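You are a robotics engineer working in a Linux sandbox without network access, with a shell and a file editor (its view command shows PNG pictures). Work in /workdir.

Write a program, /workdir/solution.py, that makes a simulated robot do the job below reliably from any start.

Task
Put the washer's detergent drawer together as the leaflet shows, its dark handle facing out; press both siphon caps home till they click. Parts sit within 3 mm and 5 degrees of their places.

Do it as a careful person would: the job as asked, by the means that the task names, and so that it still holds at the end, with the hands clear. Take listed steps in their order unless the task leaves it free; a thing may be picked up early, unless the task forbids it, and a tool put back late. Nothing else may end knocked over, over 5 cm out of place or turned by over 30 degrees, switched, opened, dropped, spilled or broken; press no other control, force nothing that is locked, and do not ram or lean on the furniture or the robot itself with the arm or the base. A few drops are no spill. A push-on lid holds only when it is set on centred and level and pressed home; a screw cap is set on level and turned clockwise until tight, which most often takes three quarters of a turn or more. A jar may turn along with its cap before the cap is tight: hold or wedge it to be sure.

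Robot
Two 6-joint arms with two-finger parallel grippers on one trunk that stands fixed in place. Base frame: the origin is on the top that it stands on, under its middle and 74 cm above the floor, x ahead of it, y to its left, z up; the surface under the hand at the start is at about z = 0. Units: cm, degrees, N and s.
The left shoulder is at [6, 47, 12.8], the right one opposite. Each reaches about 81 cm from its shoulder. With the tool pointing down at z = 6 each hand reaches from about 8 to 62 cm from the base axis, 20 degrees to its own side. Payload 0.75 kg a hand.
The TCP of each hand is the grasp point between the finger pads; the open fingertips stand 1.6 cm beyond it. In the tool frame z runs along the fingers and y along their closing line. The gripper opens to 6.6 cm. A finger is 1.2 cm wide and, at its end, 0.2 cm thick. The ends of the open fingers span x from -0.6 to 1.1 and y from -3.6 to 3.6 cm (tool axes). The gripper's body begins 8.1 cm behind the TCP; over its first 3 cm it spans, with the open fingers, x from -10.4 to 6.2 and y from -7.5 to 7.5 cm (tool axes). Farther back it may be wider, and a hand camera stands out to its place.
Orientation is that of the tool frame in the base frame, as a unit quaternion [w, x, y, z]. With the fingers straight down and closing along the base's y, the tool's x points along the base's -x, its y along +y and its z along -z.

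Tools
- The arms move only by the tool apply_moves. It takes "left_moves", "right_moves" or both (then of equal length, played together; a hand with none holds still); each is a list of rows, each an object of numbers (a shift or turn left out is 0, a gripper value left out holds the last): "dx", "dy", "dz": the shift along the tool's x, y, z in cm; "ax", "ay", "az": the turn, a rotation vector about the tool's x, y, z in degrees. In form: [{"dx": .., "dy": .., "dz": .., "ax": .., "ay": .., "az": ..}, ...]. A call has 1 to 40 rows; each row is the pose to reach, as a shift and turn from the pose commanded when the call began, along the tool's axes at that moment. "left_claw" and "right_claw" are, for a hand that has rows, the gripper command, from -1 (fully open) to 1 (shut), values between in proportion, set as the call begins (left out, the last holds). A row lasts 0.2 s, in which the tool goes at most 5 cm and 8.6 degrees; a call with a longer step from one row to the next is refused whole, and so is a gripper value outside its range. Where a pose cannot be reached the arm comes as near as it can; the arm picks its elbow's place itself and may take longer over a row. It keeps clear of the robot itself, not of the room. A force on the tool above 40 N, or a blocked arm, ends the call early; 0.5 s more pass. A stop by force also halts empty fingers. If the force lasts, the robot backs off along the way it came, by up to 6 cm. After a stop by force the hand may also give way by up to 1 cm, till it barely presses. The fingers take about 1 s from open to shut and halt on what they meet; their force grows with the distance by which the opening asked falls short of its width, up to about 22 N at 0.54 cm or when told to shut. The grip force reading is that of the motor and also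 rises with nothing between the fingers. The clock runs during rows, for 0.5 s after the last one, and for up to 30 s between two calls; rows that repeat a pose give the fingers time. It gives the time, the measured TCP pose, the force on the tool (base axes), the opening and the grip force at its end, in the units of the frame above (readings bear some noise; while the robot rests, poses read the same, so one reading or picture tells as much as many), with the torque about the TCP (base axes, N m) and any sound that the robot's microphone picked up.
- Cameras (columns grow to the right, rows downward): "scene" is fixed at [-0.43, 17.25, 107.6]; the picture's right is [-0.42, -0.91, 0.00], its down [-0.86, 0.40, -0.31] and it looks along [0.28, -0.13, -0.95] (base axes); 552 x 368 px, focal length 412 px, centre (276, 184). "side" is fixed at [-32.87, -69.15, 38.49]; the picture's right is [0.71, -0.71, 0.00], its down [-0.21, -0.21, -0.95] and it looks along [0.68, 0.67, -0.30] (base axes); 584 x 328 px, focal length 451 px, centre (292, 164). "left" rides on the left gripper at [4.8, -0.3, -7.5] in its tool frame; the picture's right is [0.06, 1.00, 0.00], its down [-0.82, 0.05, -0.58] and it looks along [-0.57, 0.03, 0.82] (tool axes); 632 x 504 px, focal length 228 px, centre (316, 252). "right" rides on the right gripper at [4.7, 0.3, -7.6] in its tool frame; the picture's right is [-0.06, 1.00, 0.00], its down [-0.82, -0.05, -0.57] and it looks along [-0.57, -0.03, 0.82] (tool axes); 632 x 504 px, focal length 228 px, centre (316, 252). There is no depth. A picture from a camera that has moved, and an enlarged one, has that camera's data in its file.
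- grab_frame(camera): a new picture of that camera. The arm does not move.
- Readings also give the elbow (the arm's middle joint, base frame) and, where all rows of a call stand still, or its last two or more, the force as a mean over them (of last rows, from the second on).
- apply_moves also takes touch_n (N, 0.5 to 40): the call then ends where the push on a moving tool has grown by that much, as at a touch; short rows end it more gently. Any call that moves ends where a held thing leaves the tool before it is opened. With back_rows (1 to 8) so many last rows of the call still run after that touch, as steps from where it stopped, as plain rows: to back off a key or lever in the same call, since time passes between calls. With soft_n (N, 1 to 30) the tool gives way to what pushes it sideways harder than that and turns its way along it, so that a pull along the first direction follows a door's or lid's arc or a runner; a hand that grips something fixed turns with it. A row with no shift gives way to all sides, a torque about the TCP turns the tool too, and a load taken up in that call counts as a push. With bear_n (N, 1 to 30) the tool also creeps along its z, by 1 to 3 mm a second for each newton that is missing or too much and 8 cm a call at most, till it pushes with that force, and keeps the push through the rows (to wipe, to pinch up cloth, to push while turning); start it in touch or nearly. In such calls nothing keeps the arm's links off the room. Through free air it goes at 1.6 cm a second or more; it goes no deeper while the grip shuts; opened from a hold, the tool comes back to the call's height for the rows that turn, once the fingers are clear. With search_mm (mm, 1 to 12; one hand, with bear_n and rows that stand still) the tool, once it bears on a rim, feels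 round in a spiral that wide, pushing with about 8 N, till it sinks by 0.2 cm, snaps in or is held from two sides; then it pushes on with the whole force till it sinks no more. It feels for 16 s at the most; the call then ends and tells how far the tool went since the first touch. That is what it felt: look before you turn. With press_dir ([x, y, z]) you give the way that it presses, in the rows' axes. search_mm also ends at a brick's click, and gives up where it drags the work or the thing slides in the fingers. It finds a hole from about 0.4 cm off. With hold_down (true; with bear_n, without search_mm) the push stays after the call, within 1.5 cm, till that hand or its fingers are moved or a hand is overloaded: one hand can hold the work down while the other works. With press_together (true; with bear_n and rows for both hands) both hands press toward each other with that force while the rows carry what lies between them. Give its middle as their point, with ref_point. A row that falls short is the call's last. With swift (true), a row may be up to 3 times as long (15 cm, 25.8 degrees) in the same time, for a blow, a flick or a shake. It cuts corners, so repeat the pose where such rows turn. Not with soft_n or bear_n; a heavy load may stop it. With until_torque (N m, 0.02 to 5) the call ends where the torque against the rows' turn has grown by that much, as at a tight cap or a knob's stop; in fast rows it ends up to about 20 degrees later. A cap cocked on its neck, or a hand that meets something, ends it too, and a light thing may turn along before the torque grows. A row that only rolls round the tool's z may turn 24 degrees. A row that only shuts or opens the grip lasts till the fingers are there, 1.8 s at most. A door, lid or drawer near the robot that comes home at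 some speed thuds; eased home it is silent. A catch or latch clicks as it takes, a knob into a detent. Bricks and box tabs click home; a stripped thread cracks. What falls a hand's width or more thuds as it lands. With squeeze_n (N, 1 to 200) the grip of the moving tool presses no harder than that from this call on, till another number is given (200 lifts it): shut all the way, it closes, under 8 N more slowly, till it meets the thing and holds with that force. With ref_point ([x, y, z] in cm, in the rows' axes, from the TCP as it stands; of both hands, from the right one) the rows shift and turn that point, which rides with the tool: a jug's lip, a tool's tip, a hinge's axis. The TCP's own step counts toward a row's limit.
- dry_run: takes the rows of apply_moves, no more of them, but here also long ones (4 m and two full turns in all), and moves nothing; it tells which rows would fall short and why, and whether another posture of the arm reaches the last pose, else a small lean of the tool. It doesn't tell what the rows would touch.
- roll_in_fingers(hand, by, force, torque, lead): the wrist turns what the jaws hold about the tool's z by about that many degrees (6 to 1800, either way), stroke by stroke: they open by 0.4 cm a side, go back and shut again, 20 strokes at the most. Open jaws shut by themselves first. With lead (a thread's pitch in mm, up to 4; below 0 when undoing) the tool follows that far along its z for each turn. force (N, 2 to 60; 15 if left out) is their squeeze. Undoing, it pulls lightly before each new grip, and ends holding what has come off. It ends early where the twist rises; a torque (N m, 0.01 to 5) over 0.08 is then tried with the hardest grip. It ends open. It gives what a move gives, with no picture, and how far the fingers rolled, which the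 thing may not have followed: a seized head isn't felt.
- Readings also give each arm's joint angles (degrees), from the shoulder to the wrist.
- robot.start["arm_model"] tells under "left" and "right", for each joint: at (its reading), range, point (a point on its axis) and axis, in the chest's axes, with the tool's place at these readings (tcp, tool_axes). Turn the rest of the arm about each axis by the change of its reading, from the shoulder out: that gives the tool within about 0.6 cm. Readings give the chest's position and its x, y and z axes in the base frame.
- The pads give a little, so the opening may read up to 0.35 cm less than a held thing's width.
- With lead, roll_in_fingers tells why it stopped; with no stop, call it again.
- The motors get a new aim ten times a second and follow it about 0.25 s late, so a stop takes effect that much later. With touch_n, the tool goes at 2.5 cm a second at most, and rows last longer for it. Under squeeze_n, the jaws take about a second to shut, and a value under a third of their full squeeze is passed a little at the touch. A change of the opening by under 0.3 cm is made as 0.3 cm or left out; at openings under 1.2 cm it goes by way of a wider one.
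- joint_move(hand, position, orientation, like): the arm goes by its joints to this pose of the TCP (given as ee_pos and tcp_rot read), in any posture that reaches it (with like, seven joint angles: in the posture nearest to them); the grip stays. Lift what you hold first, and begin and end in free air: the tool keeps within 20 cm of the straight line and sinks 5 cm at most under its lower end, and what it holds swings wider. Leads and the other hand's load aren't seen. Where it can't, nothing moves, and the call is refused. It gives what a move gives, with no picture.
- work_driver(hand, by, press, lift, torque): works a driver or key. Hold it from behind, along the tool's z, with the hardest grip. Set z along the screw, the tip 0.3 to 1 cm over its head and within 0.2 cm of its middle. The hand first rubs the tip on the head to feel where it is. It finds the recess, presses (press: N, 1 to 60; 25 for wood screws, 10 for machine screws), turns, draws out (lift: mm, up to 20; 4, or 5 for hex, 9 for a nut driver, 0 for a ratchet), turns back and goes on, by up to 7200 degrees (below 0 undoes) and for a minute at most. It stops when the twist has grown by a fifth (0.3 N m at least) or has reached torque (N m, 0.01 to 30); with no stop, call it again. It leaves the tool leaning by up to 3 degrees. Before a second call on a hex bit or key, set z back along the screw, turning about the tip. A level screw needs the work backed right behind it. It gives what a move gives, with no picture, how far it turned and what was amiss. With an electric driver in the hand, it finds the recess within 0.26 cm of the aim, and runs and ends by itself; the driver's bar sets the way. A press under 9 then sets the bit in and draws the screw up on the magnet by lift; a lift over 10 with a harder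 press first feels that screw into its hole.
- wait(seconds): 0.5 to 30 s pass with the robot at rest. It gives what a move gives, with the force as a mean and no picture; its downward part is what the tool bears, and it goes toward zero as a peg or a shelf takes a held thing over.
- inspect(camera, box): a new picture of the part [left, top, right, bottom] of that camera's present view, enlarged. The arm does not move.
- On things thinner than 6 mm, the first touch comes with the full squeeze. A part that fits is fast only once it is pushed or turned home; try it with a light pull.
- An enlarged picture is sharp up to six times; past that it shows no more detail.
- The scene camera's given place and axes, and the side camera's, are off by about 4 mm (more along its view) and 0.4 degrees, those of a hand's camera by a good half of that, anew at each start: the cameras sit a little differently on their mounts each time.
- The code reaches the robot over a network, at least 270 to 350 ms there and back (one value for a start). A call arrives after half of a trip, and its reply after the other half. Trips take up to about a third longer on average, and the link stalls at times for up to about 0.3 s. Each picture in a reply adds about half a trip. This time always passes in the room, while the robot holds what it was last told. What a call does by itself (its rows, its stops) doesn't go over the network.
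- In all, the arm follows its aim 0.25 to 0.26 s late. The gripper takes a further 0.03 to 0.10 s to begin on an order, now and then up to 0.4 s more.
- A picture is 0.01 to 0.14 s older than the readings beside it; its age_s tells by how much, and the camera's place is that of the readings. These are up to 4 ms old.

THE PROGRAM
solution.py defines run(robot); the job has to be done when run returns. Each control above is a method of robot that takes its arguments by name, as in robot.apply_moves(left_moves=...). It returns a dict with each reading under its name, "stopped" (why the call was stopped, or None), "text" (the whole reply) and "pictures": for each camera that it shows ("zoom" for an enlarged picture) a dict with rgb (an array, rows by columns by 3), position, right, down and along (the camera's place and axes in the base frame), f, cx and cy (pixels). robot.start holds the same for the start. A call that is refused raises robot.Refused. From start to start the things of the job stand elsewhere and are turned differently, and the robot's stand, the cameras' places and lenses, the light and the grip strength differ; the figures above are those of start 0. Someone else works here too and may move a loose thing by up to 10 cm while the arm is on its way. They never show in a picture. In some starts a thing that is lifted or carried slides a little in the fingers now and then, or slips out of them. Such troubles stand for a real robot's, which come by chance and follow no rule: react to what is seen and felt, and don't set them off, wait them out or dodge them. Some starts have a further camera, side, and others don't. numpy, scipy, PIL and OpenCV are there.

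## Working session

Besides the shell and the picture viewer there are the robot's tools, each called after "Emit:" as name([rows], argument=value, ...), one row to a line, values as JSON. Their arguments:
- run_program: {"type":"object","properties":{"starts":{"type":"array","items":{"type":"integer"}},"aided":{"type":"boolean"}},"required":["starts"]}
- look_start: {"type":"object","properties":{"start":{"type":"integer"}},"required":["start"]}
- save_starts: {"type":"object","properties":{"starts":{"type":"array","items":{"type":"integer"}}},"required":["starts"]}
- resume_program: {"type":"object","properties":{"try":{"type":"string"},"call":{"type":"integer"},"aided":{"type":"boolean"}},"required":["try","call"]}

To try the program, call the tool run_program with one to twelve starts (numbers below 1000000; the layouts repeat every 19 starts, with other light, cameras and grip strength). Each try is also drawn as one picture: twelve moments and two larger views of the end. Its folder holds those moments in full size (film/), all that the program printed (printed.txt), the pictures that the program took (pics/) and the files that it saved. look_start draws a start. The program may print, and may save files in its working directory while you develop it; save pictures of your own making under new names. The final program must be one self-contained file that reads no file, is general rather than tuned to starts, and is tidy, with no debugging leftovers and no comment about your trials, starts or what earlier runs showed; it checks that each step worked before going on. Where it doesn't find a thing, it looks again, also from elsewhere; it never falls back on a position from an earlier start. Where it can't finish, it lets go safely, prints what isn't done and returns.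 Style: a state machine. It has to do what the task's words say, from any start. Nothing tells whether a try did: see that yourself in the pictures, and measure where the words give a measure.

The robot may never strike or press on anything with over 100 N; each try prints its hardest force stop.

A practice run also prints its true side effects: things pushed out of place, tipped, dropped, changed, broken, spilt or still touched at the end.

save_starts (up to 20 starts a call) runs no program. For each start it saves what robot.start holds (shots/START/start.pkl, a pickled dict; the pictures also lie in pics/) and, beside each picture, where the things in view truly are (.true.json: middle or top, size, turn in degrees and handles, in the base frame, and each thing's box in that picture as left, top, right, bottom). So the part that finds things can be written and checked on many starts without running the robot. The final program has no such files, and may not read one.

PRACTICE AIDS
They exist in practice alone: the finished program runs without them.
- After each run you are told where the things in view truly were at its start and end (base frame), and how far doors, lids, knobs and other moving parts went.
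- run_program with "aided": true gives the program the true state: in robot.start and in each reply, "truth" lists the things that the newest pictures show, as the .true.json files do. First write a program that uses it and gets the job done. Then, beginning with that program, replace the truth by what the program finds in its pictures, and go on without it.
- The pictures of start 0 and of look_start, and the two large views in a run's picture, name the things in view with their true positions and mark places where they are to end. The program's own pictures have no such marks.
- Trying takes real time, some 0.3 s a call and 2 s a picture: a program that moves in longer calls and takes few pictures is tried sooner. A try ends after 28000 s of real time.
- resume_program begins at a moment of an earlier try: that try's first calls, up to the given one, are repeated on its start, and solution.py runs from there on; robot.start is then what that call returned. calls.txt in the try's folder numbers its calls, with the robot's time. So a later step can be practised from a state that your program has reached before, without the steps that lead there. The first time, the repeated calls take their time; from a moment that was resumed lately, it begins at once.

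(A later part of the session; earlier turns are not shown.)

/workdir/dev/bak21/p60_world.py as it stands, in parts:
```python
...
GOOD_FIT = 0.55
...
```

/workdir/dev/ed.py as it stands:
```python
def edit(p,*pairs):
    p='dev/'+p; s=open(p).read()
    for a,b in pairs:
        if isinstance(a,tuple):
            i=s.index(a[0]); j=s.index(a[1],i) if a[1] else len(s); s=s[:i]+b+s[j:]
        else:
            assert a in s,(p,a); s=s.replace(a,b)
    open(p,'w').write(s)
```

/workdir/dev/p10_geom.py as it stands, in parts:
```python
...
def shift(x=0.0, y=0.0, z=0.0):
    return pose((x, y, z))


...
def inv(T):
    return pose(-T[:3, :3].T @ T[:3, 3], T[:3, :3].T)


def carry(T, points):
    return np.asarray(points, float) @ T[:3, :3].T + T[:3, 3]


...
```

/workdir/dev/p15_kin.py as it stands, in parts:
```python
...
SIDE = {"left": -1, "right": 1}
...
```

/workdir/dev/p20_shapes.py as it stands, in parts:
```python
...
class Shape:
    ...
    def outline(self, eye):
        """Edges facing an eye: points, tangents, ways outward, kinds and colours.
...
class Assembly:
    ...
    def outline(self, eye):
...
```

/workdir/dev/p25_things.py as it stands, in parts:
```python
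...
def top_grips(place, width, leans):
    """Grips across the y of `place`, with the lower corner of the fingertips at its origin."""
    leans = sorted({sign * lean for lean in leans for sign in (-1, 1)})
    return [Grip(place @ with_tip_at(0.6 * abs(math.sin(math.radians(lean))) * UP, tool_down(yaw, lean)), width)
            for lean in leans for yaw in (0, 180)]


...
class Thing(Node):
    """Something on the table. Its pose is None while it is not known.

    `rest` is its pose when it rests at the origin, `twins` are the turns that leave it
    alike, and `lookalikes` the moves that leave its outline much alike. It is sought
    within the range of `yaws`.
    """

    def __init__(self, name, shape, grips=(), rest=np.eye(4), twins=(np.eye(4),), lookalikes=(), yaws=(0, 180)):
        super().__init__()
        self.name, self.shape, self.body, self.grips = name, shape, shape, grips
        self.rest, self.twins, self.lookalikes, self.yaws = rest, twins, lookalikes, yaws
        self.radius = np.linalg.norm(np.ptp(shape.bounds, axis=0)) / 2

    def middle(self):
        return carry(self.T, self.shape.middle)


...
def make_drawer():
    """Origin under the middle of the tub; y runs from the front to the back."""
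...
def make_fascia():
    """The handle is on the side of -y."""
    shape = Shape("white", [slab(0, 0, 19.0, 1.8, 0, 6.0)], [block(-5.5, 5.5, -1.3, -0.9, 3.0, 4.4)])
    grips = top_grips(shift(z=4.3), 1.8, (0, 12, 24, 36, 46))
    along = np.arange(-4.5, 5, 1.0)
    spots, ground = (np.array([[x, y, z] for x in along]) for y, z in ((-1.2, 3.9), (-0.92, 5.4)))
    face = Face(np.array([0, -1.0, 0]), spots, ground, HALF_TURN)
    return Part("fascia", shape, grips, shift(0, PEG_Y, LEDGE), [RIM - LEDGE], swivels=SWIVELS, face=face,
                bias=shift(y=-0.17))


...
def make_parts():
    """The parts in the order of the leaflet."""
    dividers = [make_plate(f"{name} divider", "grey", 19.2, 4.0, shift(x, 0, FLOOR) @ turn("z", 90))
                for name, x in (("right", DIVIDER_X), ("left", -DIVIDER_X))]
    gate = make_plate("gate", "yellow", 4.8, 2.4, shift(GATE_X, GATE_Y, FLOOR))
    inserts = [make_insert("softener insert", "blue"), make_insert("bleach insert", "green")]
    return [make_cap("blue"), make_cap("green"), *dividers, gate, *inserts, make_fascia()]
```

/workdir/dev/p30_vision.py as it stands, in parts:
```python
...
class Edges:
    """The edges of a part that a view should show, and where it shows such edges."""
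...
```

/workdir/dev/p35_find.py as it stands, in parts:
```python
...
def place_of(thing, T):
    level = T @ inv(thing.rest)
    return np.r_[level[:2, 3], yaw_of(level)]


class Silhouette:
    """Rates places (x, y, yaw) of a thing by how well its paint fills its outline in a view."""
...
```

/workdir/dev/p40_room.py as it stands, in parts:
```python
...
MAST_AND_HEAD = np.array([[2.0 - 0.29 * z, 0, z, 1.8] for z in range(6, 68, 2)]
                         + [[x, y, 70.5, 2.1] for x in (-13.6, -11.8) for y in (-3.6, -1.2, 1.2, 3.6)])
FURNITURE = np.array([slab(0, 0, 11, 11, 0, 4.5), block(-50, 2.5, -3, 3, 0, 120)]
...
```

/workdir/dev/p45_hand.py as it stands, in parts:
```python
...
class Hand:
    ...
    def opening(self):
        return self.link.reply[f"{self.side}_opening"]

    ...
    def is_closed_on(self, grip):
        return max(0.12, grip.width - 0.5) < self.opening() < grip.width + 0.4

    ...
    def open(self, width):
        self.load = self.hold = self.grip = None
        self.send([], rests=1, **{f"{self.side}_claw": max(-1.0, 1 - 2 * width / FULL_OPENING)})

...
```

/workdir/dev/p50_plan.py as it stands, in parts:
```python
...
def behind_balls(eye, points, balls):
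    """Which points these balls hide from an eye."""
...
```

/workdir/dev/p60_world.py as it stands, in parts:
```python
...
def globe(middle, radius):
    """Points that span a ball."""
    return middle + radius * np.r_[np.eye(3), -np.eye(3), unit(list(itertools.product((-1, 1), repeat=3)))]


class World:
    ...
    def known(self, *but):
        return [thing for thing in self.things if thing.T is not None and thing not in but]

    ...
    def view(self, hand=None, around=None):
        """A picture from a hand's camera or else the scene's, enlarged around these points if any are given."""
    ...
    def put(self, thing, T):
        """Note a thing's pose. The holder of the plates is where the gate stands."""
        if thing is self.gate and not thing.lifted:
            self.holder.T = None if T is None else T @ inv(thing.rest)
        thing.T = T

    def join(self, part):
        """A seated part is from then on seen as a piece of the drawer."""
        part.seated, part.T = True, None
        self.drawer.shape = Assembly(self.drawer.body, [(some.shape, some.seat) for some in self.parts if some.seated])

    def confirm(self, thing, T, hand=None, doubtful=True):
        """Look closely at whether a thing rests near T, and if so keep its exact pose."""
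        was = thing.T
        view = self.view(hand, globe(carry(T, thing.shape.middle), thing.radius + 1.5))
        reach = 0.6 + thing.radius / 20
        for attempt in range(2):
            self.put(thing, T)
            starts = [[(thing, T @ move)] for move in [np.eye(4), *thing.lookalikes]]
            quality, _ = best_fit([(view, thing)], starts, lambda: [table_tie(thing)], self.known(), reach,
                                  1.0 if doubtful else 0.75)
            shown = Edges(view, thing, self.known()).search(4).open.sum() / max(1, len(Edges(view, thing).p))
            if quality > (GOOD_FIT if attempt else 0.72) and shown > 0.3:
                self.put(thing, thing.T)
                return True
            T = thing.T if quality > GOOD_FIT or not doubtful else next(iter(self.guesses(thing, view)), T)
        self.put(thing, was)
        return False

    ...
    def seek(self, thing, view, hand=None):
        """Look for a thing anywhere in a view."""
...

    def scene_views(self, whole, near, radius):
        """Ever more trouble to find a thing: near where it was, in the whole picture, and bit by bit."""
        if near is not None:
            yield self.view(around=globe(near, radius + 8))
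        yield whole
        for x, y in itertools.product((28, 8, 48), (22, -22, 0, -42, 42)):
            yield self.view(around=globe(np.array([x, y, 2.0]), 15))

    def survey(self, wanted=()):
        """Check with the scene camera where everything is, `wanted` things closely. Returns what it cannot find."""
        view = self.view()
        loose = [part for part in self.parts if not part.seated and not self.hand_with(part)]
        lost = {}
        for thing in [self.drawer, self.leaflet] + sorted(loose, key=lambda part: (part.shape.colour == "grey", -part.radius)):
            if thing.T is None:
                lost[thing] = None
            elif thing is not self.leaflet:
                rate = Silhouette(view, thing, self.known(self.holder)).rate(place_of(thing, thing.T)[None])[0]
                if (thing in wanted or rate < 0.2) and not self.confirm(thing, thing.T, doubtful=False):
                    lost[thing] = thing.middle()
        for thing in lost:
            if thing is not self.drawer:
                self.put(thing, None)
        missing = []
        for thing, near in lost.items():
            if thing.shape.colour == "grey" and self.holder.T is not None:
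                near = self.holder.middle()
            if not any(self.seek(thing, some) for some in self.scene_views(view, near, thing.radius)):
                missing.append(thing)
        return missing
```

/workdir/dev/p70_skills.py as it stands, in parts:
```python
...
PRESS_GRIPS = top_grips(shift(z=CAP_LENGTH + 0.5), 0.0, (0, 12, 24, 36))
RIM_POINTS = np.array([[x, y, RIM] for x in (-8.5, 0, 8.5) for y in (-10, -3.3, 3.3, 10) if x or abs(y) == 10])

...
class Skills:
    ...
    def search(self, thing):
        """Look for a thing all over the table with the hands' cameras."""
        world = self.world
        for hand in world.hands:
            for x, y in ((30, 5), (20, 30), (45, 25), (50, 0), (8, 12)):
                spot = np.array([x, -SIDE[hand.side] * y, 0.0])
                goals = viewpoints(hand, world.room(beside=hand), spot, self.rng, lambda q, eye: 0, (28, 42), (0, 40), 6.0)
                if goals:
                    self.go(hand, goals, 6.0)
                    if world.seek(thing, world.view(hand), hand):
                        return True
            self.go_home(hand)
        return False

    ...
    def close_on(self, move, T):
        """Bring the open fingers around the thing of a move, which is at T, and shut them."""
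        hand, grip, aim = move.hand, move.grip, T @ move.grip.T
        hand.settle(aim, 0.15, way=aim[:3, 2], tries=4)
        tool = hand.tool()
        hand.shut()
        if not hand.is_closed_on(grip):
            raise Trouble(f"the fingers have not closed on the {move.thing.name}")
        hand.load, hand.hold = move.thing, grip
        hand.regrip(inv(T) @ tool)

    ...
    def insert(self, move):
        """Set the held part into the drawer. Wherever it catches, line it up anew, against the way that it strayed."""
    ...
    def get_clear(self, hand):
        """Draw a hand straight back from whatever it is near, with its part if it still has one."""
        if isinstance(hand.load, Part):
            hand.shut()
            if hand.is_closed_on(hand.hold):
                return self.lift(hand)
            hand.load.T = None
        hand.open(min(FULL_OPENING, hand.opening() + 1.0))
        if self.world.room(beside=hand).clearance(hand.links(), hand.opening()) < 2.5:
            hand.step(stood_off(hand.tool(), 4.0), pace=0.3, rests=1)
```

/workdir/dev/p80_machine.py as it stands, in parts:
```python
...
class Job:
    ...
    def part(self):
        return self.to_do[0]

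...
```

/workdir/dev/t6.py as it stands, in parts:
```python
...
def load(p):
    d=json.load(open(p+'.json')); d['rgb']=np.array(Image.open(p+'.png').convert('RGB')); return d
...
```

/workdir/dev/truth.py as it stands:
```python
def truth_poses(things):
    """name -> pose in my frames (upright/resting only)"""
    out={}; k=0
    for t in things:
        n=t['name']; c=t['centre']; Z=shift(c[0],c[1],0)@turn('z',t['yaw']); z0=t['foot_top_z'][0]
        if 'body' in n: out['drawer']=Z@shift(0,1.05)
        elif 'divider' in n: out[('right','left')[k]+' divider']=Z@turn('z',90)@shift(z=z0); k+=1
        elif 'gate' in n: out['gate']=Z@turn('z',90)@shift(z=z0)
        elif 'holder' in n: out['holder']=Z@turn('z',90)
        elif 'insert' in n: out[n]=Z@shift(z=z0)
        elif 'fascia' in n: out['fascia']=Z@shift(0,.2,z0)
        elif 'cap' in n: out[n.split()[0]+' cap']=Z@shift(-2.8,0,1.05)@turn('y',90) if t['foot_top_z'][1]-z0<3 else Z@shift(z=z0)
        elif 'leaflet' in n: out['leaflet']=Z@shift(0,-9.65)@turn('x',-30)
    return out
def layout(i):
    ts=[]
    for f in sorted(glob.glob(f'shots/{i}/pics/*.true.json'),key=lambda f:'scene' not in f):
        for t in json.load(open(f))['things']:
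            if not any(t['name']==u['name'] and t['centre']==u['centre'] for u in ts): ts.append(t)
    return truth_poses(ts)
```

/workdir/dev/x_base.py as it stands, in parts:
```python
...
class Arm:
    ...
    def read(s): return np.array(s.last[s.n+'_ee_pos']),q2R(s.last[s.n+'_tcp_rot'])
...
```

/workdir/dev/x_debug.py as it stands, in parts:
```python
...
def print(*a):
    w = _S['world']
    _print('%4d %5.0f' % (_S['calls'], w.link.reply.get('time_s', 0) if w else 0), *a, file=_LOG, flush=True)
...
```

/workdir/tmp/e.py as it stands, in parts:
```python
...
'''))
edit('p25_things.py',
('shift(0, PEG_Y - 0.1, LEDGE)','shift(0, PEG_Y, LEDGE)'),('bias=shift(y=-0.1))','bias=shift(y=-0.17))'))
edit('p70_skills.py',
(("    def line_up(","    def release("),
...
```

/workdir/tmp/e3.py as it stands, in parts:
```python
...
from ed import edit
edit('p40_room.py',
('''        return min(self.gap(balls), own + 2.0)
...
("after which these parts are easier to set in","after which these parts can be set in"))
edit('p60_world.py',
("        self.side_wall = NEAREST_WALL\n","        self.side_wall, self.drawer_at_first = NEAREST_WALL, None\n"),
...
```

View /workdir/tmp/a.png

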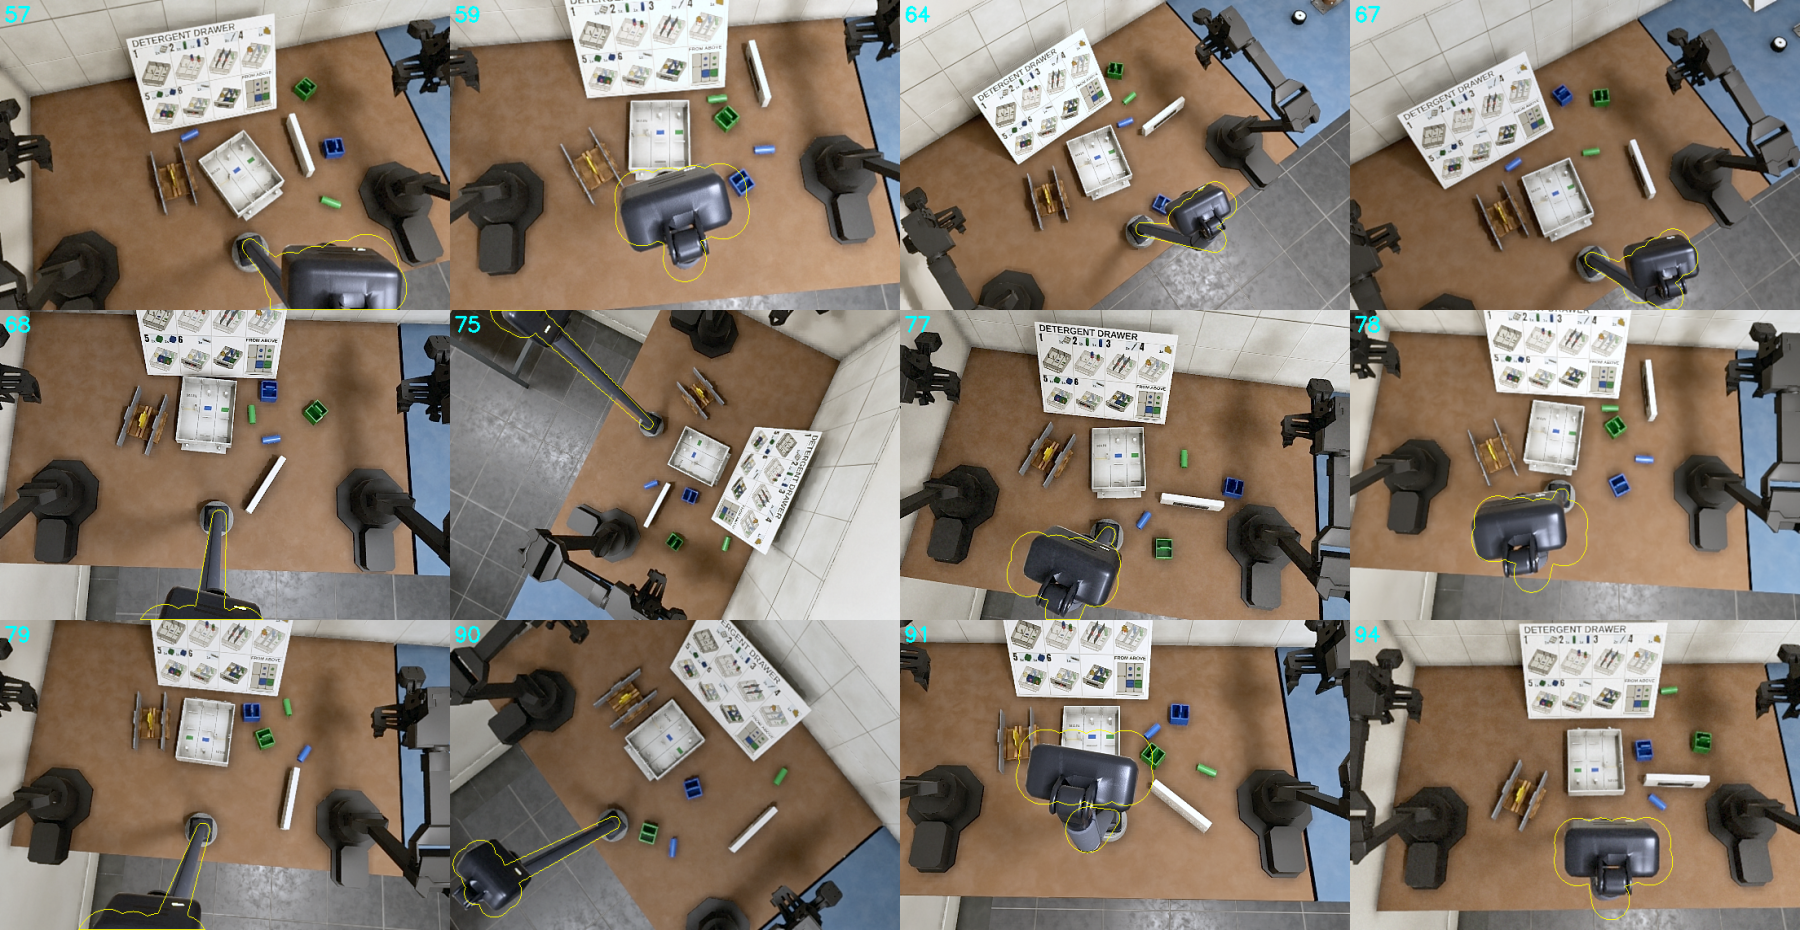

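```bash
cd /workdir; cat dev/slides.py; python dev/slides.py 024 | cut -c1-170; python dev/slides.py 025 | cut -c1-170; ls runs | cut -c1-3 | uniq -c | tr '\n' ' '
```

```text
import glob,re,sys
import numpy as np
for f in sorted(sum([glob.glob(f'runs/{r}_*/log.txt') for r in sys.argv[1:]],[])):
    out=[];last=None;name='';n=0
    for l in open(f):
        m=re.search(r'TAKE \w+ (.*?) (left|right) cost',l)
        if m: name=m[1]; n+=1
        m=re.search(r'take opening .* slip \[(.*?)\]',l)
        if m: last=np.array(m[1].replace('|',' ').split(),float); k=0
        m=re.search(r'observe .* grip \[(.*?)\]',l)
        if m and last is not None:
            g=np.array(m[1].replace('|',' ').split(),float); d=g-last
            if np.linalg.norm(d[:3])>0.35 or abs(d[4])>5: out.append('%s#%d@%s(%.1f %.1f %.0f)'%(name.split()[0][:4]+name.split()[-1][0],k,l.split()[0],d[0],d[2],d[4]))
            last=g;k+=1
        if 'Setback' in l and 'left the tool' in l: out.append('DROP '+name)
    print(f.split('/')[1],n,' '.join(out))
024_start57 10 gateg#7@379(0.3 -1.2 -1) softi#0@408(-0.1 -0.6 -1)
024_start59 13 
024_start62 11 DROP green cap gateg#0@333(-0.1 -0.4 0) gateg#1@337(0.1 0.6 1) DROP fascia
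024_start63 10 bleai#0@425(0.1 -0.7 -2)
024_start64 10 gateg#0@280(-0.3 0.3 1)
024_start65 12 bleai#0@468(-0.3 -0.5 -1) fascf#0@530(0.4 0.0 -0)
024_start66 9 righd#0@193(-0.1 -0.5 -1) bleai#0@397(0.4 -0.5 -5) fascf#0@476(-0.3 -0.4 -1)
024_start67 13 fascf#1@531(-0.3 0.2 0)
024_start68 9 leftd#0@261(0.1 -0.3 -1) softi#0@351(0.1 0.4 -0) fascf#0@465(-0.4 0.3 0)
024_start69 10 
024_start71 10 bluec#0@77(-0.1 0.2 -7) bluec#4@107(0.0 -0.2 8) bluec#5@111(-0.1 0.2 -8)
024_start75 13 gateg#0@378(0.1 0.3 0) bleai#3@521(0.1 -0.3 -0)
025_start77 11 leftd#0@242(0.2 -0.4 -1)
025_start78 14 
025_start79 10 righd#0@230(-0.1 -0.5 -0) DROP fascia
025_start80 11 righd#0@248(-0.1 0.3 -0)
025_start81 10 righd#2@246(-0.2 -0.5 1) leftd#0@282(-0.0 -1.1 -0)
025_start86 12 righd#0@224(0.0 -0.6 -1) leftd#0@277(0.1 -0.6 -0) gateg#0@320(-0.3 0.2 0)
025_start89 11 
025_start90 9 
025_start91 0 
025_start92 11 
025_start93 8 
025_start94 12 
      1 002       1 003       1 004       1 005       1 006       1 007       1 008       1 009       3 010       4 011       3 012       2 013      10 014       9 015       2 016       4 017       2 018       1 019       6 020       8 021       8 022       3 023      12 024      12 025 
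```

```bash
cd /workdir; cat dev/lg.sh; bash dev/lg.sh 025_start79 470 500 'cat' | cut -c1-200; bash dev/lg.sh 024_start62 490 520 cat | cut -c1-200; sed -n 478,490p runs/025_start79/calls.txt | cut -c1-200; cat dev/p15_kin.py
```

```text
#!/bin/bash
# lg.sh RUNDIR FROM TO [grep -v pattern]
grep -v -E "^ +(File|r = |self\.|~|job|state)${4:+|$4}" runs/$1/log.txt | awk -v a=${2:-0} -v b=${3:-99999} '$1+0>=a && $1+0<=b' | sed -E 's/-0\./-./g; s/([ [|a-z])0\./\1./g; s/ +/ /g' | cut -c1-200
 471 977 look fascia [ 11.8 -26.7 -8.7] drift [-.07 .04 -.22|-.0 -.1 -.0] 161:r fa.78
 473 980 look fascia [ 11.6 -26.7 -8.7] drift [-.07 .04 -.28|-.0 -.0 -.0] 162:r fa.75
 478 990 take opening 2.08 slip [.03 .00 -.01|.0 .1 .0] 
 480 993 reply apply_moves {'stopped in row 9 (right hand)': 'the held thing left the tool; the commanded pose is now the measured one'} stopped in row 9 (right hand): the held thing left the tool; th
 480 996 !! touch_down the right arm was stopped: stopped in row 9 (right hand): the held thing left the tool; the commanded pose is now the measured one 
 480 996 Setback: the right arm was stopped: stopped in row 9 (right hand): the held thing left the tool; the commanded pose is now the measured one.
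 481 997 set_command right [ .01 . . -.09 -.11 .13] None 
 483 1000 get_clear right None 
 487 1006 confirm drawer True [31.6 2.2 86.5] 164:s dr.90
 490 1006 confirm fascia False None 167:s 
 491 1006 confirm fascia False None 168:s 
 492 1006 confirm fascia False None 169:s 
 494 1006 confirm fascia False None 171:s 
 495 1006 confirm fascia False None 172:s 
 496 1006 confirm fascia False None 173:s 
 498 1006 confirm fascia False None 175:s 
 499 1006 confirm fascia False None 176:s 
 500 1006 confirm fascia False None 177:s 
 491 1010 !! look the drawer is not where it was 169:r dr.67 | 170:l dr.12
 491 1010 Setback: the drawer is not where it was.
 493 1020 get_clear left None 
 494 1021 at [.04 -.04 6.30|-.0 -.5 .0] [-1. -2. -1.]
 494 1021 get_clear right fascia 
 500 1041 confirm drawer True [ 37.6 2.3 -95.9] 172:s dr.88
 501 1041 reply apply_moves {'heard': 'thud', 'stopped in row 14 (right hand)': 'the held thing left the tool; the commanded pose is now the measured one'} stopped in row 14 (right hand): the held thi
 501 1046 !! touch_down the right arm was stopped: stopped in row 14 (right hand): the held thing left the tool; the commanded pose is now the measured one 
 501 1046 Setback: the right arm was stopped: stopped in row 14 (right hand): the held thing left the tool; the commanded pose is now the measured one.
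 502 1047 set_command right [ .07 .03 .05 -. -.07 .08] None 
 504 1050 get_clear right None 
 507 1053 confirm drawer True [ 37.6 2.3 -95.9] 174:s dr.89
 508 1053 confirm fascia False None 175:s 
 509 1053 confirm fascia False None 176:s 
 510 1053 confirm fascia False None 177:s 
 513 1053 confirm fascia False None 180:s 
 514 1053 confirm fascia False None 181:s 
 515 1053 confirm fascia False None 182:s 
 518 1053 confirm fascia False None 185:s 
 519 1053 confirm fascia False None 186:s 
 520 1053 confirm fascia False None 187:s 
478 990.2 s apply_moves
479 993.3 s apply_moves
480 996.0 s apply_moves
481 997.1 s joint_move
482 998.3 s apply_moves
483 999.5 s apply_moves
484 1005.4 s apply_moves
485 1006.5 s apply_moves
486 1006.8 s grab_frame
487 1007.3 s inspect
488 1008.7 s inspect
489 1009.2 s inspect
490 1009.9 s inspect
# ----------------------------------------------------------------------------
# Kinematics of an arm
# ----------------------------------------------------------------------------

SHOULDER = np.array([6.0, 47.0, 12.8])
UPPER_ARM, FOREARM, HAND = np.array([6.0, 0.0, 30.0]), 30.0, 20.0
SIDE = {"left": -1, "right": 1}
# The waist stops short of its range: beyond this the arm meets the robot's body.
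JOINT_LOW = np.array([-55.0, -70.0, 20.0, -120.0, 12.0, -168.0])
JOINT_HIGH = np.array([76.0, 66.0, 160.0, 120.0, 122.0, 168.0])
COMMAND_HIGH = np.r_[JOINT_HIGH[0] + 0.2, JOINT_HIGH[1:] + 5]
# About how far a degree of each joint moves the hand, in cm.
LEVERS = np.array([0.8, 0.8, 0.7, 0.35, 0.35, 0.15])


def headroom(q):
    return float(np.minimum(q - JOINT_LOW, JOINT_HIGH - q).min())


def shoulder(side):
    return SHOULDER * (1, -SIDE[side], 1)


def chain(side, q):
    """The poses of the shoulder, the elbow, the wrist and the tool."""
    s = SIDE[side]
    base = pose(shoulder(side)) @ turn("z", s * q[0]) @ turn("y", q[1])
    elbow = base @ pose(UPPER_ARM) @ turn("y", q[2])
    wrist = elbow @ shift(z=FOREARM) @ turn("z", s * q[3]) @ turn("y", q[4])
    return base, elbow, wrist, wrist @ turn("z", s * q[5]) @ shift(z=HAND)


def joints_for(side, T):
    """The joint angles, elbow up, for a tool pose; None if it is too far off."""
    s, upper = SIDE[side], math.hypot(UPPER_ARM[0], UPPER_ARM[2])
    x, y, z = T[:3, 3] - HAND * T[:3, 2] - shoulder(side)
    reach = math.sqrt(x * x + y * y + z * z)
    if not 5 < reach < upper + FOREARM:
        return None
    waist, slope = math.degrees(math.atan2(y, x)), math.degrees(math.acos(z / reach))
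    first = slope - math.degrees(math.acos((reach ** 2 + upper ** 2 - FOREARM ** 2) / (2 * reach * upper)))
    second = slope + math.degrees(math.acos((reach ** 2 + FOREARM ** 2 - upper ** 2) / (2 * reach * FOREARM)))
    lift = first - math.degrees(math.atan2(UPPER_ARM[0], UPPER_ARM[2]))
    R = (turn("z", waist) @ turn("y", second))[:3, :3].T @ T[:3, :3]
    roll, pitch, spin = math.atan2(R[1, 2], R[0, 2]), math.acos(min(1, max(-1, R[2, 2]))), math.atan2(R[2, 1], -R[2, 0])
    return np.array([s * waist, lift, second - lift, s * math.degrees(roll), math.degrees(pitch), s * math.degrees(spin)])
```

```bash
cd /workdir; bash dev/lg.sh 024_start62 455 492 'learn|confirm' | cut -c1-170; grep -h -A14 "TAKE.*fascia" runs/02[45]_*/log.txt | grep -E "take opening" | awk '{print $5}' | tr '\n' ' '; echo; grep -l "left the tool" runs/*/log.txt runs/*/printed.txt | tr '\n' ' '; grep -B8 -m1 "left the tool" runs/024_start62/log.txt | cut -c1-170
```

```text
 455 932 at [-.17 .00 .25|.1 .3 .1] [1. 1. 1.]
 456 933 at [-.15 .02 -.02|-.0 .4 -.0] [2. 4. 8.]
 457 935 at [-.16 .03 -.00|-.0 .4 -.0] [-2. -3. 4.]
 459 935 observe [-.15 .04 -.02|.3 .3 -.1] grip [.01 .01 .13|-.0 .3 .2] dr [ 37.3 2. -95.8] q.60 159:r dr.83 bl.88 | 160:l dr.80 bl.48
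 464 942 release True [-.11 .03 .00|-.0 -.4 .0] q.71 161:r dr.85 bl.90 | 162:l dr.81 bl.63
 474 971 look fascia [ 23.6 -22.1 71.1] drift [-.04 -.01 -.03|.5 .4 -.2] 166:r fa.78
 474 971 examine fascia [ 23.6 -22.1 -108.9] 
 474 971 TAKE seat fascia right cost .2 lean 12>12
 478 981 look fascia [ 23.6 -22.3 -108.6] drift [-.01 .02 .08|-.0 -.0 -.0] 167:r fa.82
 480 983 look fascia [ 23.6 -22.4 -108.6] drift [-.02 .01 .10|-.0 -.1 -.0] 168:r fa.79
 483 989 take opening 1.74 slip [-.02 .00 .01|.0 .2 -.0] 
 484 992 INSERT seat fascia right cost .2 lean 12>12 q [ 67. 35. 71. 2. 63. -16.]
 486 1000 at [.11 .02 6.51|-.0 -.5 -.1] [-1. -3. -1.]
 491 1010 !! look the drawer is not where it was 169:r dr.67 | 170:l dr.12
 491 1010 Setback: the drawer is not where it was.
1.72 1.72 2.07 1.74 1.72 1.98 1.72 1.73 2.08 1.74 1.72 1.72 1.73 2.07 1.71 1.73 1.71 1.71 1.98 1.71 1.72 1.72 1.70 1.70 2.08 1.71 1.73 1.72 2.06 1.72 1.72 1.73 1.73 1.72 2.00 1.72 
runs/024_start62/log.txt runs/025_start79/log.txt  141   308   take opening 2.00 slip [0.04 0.00 0.12|0.0 0.0 0.0] 
 147   326   touch_down  
 154   338   confirm drawer True [ 37.4   2.5 -95.8] 59:s dr0.96
 155   338   confirm green cap True [ 49.1 -18.  -61. ] 60:s gr0.67
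 155   338 TAKE seat green cap right cost 2.5 lean 43>47
 159   349   look green cap [ 49.2 -18.  -60.5] drift [0.12 -0.01 -0.11|0.0 0.1 0.0] 61:r gr0.95
 161   351   look green cap [ 49.2 -17.9 -60.4] drift [0.13 -0.02 -0.11|0.0 0.1 0.0] 62:r gr0.94
 164   357   take opening 2.00 slip [-0.06 0.00 0.05|0.0 -0.1 0.0] 
 165   357    reply apply_moves {'stopped in row 7 (right hand)': 'the held thing left the tool; the commanded pose is now the measured one'} stopped in row 7 (right hand
```

```bash
cd /workdir; python dev/slides.py 020 021 022 023 | cut -c1-150; grep -c "" runs/01[4-9]_*/log.txt | wc -l; grep -l -i "thud" runs/*/log.txt runs/*/printed.txt | tr '\n' ' '
```

```text
020_start0 8 softi#2@394(-0.4 0.5 29)
020_start13 6 righd#2@245(-0.1 -0.2 -11)
020_start14 9 gateg#3@331(-0.4 -0.6 2) fascf#3@474(0.4 0.4 1)
020_start17 8 righd#2@175(-0.4 -0.1 2) leftd#3@222(0.1 0.1 -1)
020_start5 6 greec#0@165(-0.2 -0.1 5) righd#2@227(0.7 -0.1 -15) righd#3@239(0.7 -0.1 -15) righd#4@251(0.6 0.1 -15) righd#5@267(0.4 0.1 -9) righd#6@285
020_start6 10 leftd#0@265(0.2 -0.4 0) leftd#1@269(-0.2 0.5 0) bleai#2@430(-0.2 0.0 5)
021_start0 11 greec#2@175(-0.2 -0.4 0) leftd#0@356(-0.1 0.5 0) gateg#2@420(-0.3 -0.3 1)
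021_start1 0 
021_start13 10 gateg#3@343(-0.3 -0.4 8) gateg#0@383(-0.3 0.4 3) gateg#12@503(-0.7 0.7 18)
021_start2 7 
021_start3 7 gateg#4@354(0.3 -0.2 1) gateg#7@386(-0.4 0.3 0)
021_start4 7 greec#9@260(1.5 0.6 -10) righd#2@309(0.3 0.7 -10) righd#3@327(1.0 -1.0 -3) righd#4@331(1.7 0.5 -11) righd#5@340(-0.6 0.7 17) righd#6@344(
021_start5 10 leftd#0@279(0.0 -0.8 -0) gateg#3@347(-0.4 -0.4 -2) bleai#2@461(0.0 -0.5 -1)
021_start7 11 gateg#0@326(0.2 0.6 -1) gateg#6@385(-0.3 -0.3 -2) fascf#2@599(0.4 0.2 -2) fascf#5@630(0.1 -0.3 -0)
022_start1 11 
022_start10 12 fascf#1@474(-0.2 0.4 -0)
022_start13 11 bleai#3@414(-0.5 0.1 6) bleai#4@418(0.2 -0.2 -6)
022_start18 12 
022_start2 13 righd#0@198(-0.2 0.3 -0) gateg#0@284(-0.3 0.3 1)
022_start3 11 
022_start4 10 leftd#0@244(-0.2 0.4 0)
022_start8 5 
9
runs/024_start62/log.txt 
```

```bash
cd /workdir; python - <<'E'
import glob,re,collections
D=collections.defaultdict(list)
for f in glob.glob('runs/02[2-5]_*/log.txt'):
    for l in open(f):
        m=re.search(r'TAKE \w+ (.*?) (left|right) cost \S+ lean (\d+)',l)
        if m: name=m[1].split()[-1]; lean=int(m[3])
        m=re.search(r'take opening (\S+) slip \[(\S+) \S+ (\S+)\|',l)
        if m: D[name].append((float(m[1]),lean,float(m[3])))
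for k,v in D.items():
    print(k,sorted(collections.Counter(round(a[0]*20)/20 for a in v).items()))
print(sorted(D['fascia'],key=lambda a:a[1]))
E
```

```text
cap [(1.9, 5), (1.95, 51), (2.0, 53)]
divider [(0.15, 1), (0.2, 58)]
gate [(0.2, 29)]
insert [(0.25, 6), (0.3, 58), (4.8, 3)]
fascia [(1.7, 24), (1.75, 14), (2.05, 3), (2.1, 2)]
drawer [(0.25, 11), (0.3, 1)]
[(1.72, 0, 0.12), (1.73, 0, -0.06), (1.72, 0, 0.05), (1.71, 0, 0.02), (1.71, 0, 0.0), (1.72, 0, -0.06), (1.72, 0, 0.07), (1.72, 1, 0.05), (1.72, 1, 0.02), (1.7, 1, -0.06), (1.71, 1, 0.06), (1.73, 1, 0.06), (1.73, 1, -0.0), (1.72, 1, -0.08), (1.73, 12, 0.01), (1.73, 12, 0.04), (1.72, 12, -0.01), (1.73, 12, 0.01), (1.72, 12, 0.01), (1.71, 12, 0.01), (1.72, 12, 0.01), (1.72, 12, -0.03), (1.73, 12, -0.03), (1.74, 12, 0.01), (1.74, 13, 0.03), (1.73, 13, 0.11), (1.72, 24, 0.05), (1.71, 24, -0.01), (2.08, 24, -0.01), (1.73, 24, 0.0), (1.71, 24, -0.01), (1.72, 25, 0.07), (1.74, 35, -0.03), (2.07, 36, 0.05), (1.73, 36, 0.03), (2.06, 36, 0.01), (1.72, 36, -0.03), (2.07, 46, -0.07), (1.7, 46, -0.01), (2.08, 46, 0.11), (1.71, 46, -0.01), (1.73, 46, -0.0), (1.72, 46, 0.0)]
```

```bash
cd /workdir; python - <<'E'
import sys; sys.path.insert(0,'dev')
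from ed import edit
edit('p40_room.py',("for y in (-3.6, -1.2, 1.2, 3.6)])","for y in (-3.2, -1.1, 1.1, 3.2)])"))
E
cat > dev/t43.py <<'E'
from rec import *
exec(open('dev/truth.py').read())
cams={}
for d in sorted(glob.glob('runs/0*_start*')):
    f=glob.glob(d+'/pics/*scene*.json')
    if f: cams[int(d.split('start')[1])]=np.array(json.load(open(sorted(f)[0]))['position'])
print(len(cams)); C=np.array(list(cams.values())); print(C.min(0),C.max(0))
th={t.name:t for t in [make_drawer()]+make_parts()}
Ls=[layout(L) for L in range(19)]
H={n:[] for n in th}; own=[]
for s,c in cams.items():
    for L,P in enumerate(Ls):
        for n,t in th.items():
            if n in P:
                p=carry(P[n],t.shape.outline(carry(inv(P[n]),c))[0]); h=behind_balls(c,p,MAST_AND_HEAD).mean(); H[n].append(h)
                if L==s%19 and h>0.2: own.append((s,n,round(h,2)))
for n,h in H.items(): h=np.array(h); print(n,[(h>x).mean().round(3) for x in (.1,.3,.5,.7,.9)])
print(own)
E
python dev/t43.py
```

```text
60
[-25.41 -35.79  64.78] [ 50.92  45.   142.05]
drawer [np.float64(0.017), np.float64(0.014), np.float64(0.008), np.float64(0.002), np.float64(0.0)]
blue cap [np.float64(0.003), np.float64(0.003), np.float64(0.003), np.float64(0.001), np.float64(0.001)]
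green cap [np.float64(0.0), np.float64(0.0), np.float64(0.0), np.float64(0.0), np.float64(0.0)]
right divider [np.float64(0.008), np.float64(0.004), np.float64(0.002), np.float64(0.001), np.float64(0.0)]
left divider [np.float64(0.014), np.float64(0.011), np.float64(0.005), np.float64(0.003), np.float64(0.001)]
gate [np.float64(0.008), np.float64(0.008), np.float64(0.004), np.float64(0.004), np.float64(0.004)]
softener insert [np.float64(0.009), np.float64(0.005), np.float64(0.004), np.float64(0.003), np.float64(0.003)]
bleach insert [np.float64(0.008), np.float64(0.004), np.float64(0.004), np.float64(0.002), np.float64(0.001)]
fascia [np.float64(0.007), np.float64(0.004), np.float64(0.001), np.float64(0.0), np.float64(0.0)]
[(59, 'softener insert', np.float64(0.53)), (91, 'drawer', np.float64(0.69)), (91, 'left divider', np.float64(0.53))]
```

```bash
cd /workdir; python - <<'E'
import sys; sys.path.insert(0,'dev')
from ed import edit
edit('p60_world.py',
("""            shown = Edges(view, thing, self.known()).search(4).open.sum() / max(1, len(Edges(view, thing).p))
            if quality > (GOOD_FIT if attempt else 0.72) and shown > 0.3:""",
"""            shown = Edges(view, thing, self.known()).search(4).open.sum()
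            if quality > (GOOD_FIT if attempt else 0.72) and shown > min(80, 0.3 * len(Edges(view, thing).p)):"""),
("""    def join(self, part):""","""    def lose(self, thing):
        \"\"\"Forget a thing's pose, but not its whereabouts. The drawer is never far from where it was.\"\"\"
        thing.near = thing.middle()
        if thing is not self.drawer:
            self.put(thing, None)

    def join(self, part):"""),
(("        lost = {}\n",None),"""        lost = []
        for thing in [self.drawer, self.leaflet] + sorted(loose, key=lambda part: (part.shape.colour == "grey", -part.radius)):
            if thing.T is None:
                lost.append(thing)
            elif thing is not self.leaflet:
                rate = Silhouette(view, thing, self.known(self.holder)).rate(place_of(thing, thing.T)[None])[0]
                if (thing in wanted or rate < 0.2) and not self.confirm(thing, thing.T, doubtful=False):
                    lost.append(thing)
        for thing in self.known():
            if thing in lost:
                self.lose(thing)
        return [thing for thing in lost if not any(self.seek(thing, some) for some in self.scene_views(view, thing))]
"""),
(("    def scene_views(","        yield whole"),"""    def scene_views(self, whole, thing):
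        \"\"\"Ever more trouble to find a thing: near where it was, in the whole picture, and bit by bit.\"\"\"
        if thing.shape.colour == "grey" and not thing.lifted and self.holder.T is not None:
            thing.near = self.holder.middle()
        if thing.near is not None:
            yield self.view(around=globe(thing.near, thing.radius + 8))
"""))
edit('p25_things.py',
("""    \"\"\"Something on the table. Its pose is None while it is not known.
""","""    \"\"\"Something on the table. Its pose is None while it is not known; `near` is where it was then last seen.
"""),
("""        self.radius = np.linalg.norm(np.ptp(shape.bounds, axis=0)) / 2
""","""        self.radius, self.near = np.linalg.norm(np.ptp(shape.bounds, axis=0)) / 2, None
"""),
("grips = top_grips(shift(z=4.3), 1.8, (0, 12, 24, 36, 46))","grips = top_grips(shift(z=4.3), 1.8, (0, 12)) + top_grips(shift(z=4.5), 1.8, (24, 36, 46))"))
edit('p70_skills.py',
("""        for hand in world.hands:
            for x, y in ((30, 5), (20, 30), (45, 25), (50, 0), (8, 12)):
                spot = np.array([x, -SIDE[hand.side] * y, 0.0])
""","""        first = [] if thing.near is None else [thing.near * (1, 1, 0)]
        for hand in sorted(world.hands, key=lambda hand: SIDE[hand.side] * first[0][1] if first else 0):
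            for spot in first + [np.array([x, -SIDE[hand.side] * y, 0.0]) for x, y in LOOKOUTS]:
"""),
("RIM_POINTS = ","LOOKOUTS = ((30, 5), (20, 30), (45, 25), (50, 0), (8, 12))\nRIM_POINTS = "),
("        if not hand.is_closed_on(grip):\n            raise","        if not hand.is_closed_on(grip) or hand.opening() > grip.width + 0.1:\n            raise"),
("            hand.load.T = None\n","            self.world.lose(hand.load)\n"))
E
cat dev/ed.py; sed -n '/def scene_views/,$p' dev/p60_world.py; python dev/build.py dev/x_debug.py; timeout 550 python dev/t17.py "[0,3,7,12,15]"
```

```text
def edit(p,*pairs):
    p='dev/'+p; s=open(p).read()
    for a,b in pairs:
        if isinstance(a,tuple):
            i=s.index(a[0]); j=s.index(a[1],i) if a[1] else len(s); s=s[:i]+b+s[j:]
        else:
            assert a in s,(p,a); s=s.replace(a,b)
    open(p,'w').write(s)
    def scene_views(self, whole, thing):
        """Ever more trouble to find a thing: near where it was, in the whole picture, and bit by bit."""
        if thing.shape.colour == "grey" and not thing.lifted and self.holder.T is not None:
            thing.near = self.holder.middle()
        if thing.near is not None:
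            yield self.view(around=globe(thing.near, thing.radius + 8))
        yield whole
        for x, y in itertools.product((28, 8, 48), (22, -22, 0, -42, 42)):
            yield self.view(around=globe(np.array([x, y, 2.0]), 15))

    def survey(self, wanted=()):
        """Check with the scene camera where everything is, `wanted` things closely. Returns what it cannot find."""
        view = self.view()
        loose = [part for part in self.parts if not part.seated and not self.hand_with(part)]
        lost = []
        for thing in [self.drawer, self.leaflet] + sorted(loose, key=lambda part: (part.shape.colour == "grey", -part.radius)):
            if thing.T is None:
                lost.append(thing)
            elif thing is not self.leaflet:
                rate = Silhouette(view, thing, self.known(self.holder)).rate(place_of(thing, thing.T)[None])[0]
                if (thing in wanted or rate < 0.2) and not self.confirm(thing, thing.T, doubtful=False):
                    lost.append(thing)
        for thing in self.known():
            if thing in lost:
                self.lose(thing)
        return [thing for thing in lost if not any(self.seek(thing, some) for some in self.scene_views(view, thing))]
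2252 lines
0 dr.99 fa.76 so.86 bl.96 ga.81 bl.92 gr.94 ri.93 le.86 []  12 3s
3 dr.94 fa.92 so.95 bl.94 ga.88 bl.93 gr.96 ri.90 le.92 []  12 3s
7 dr.88 fa.94 so.77 bl.90 ga.93 bl.70 bl.70 gr.95 ri.95 le.92 []  12 3s
12 dr.90 fa.95 so.77 bl.96 ga.88 bl.96 gr.95 ri.89 le.94 []  12 2s
15 dr.89 fa.87 so.91 bl.88 ga.88 bl.96 gr.68 gr.68 ri.93 le.95 []  12 3s
```

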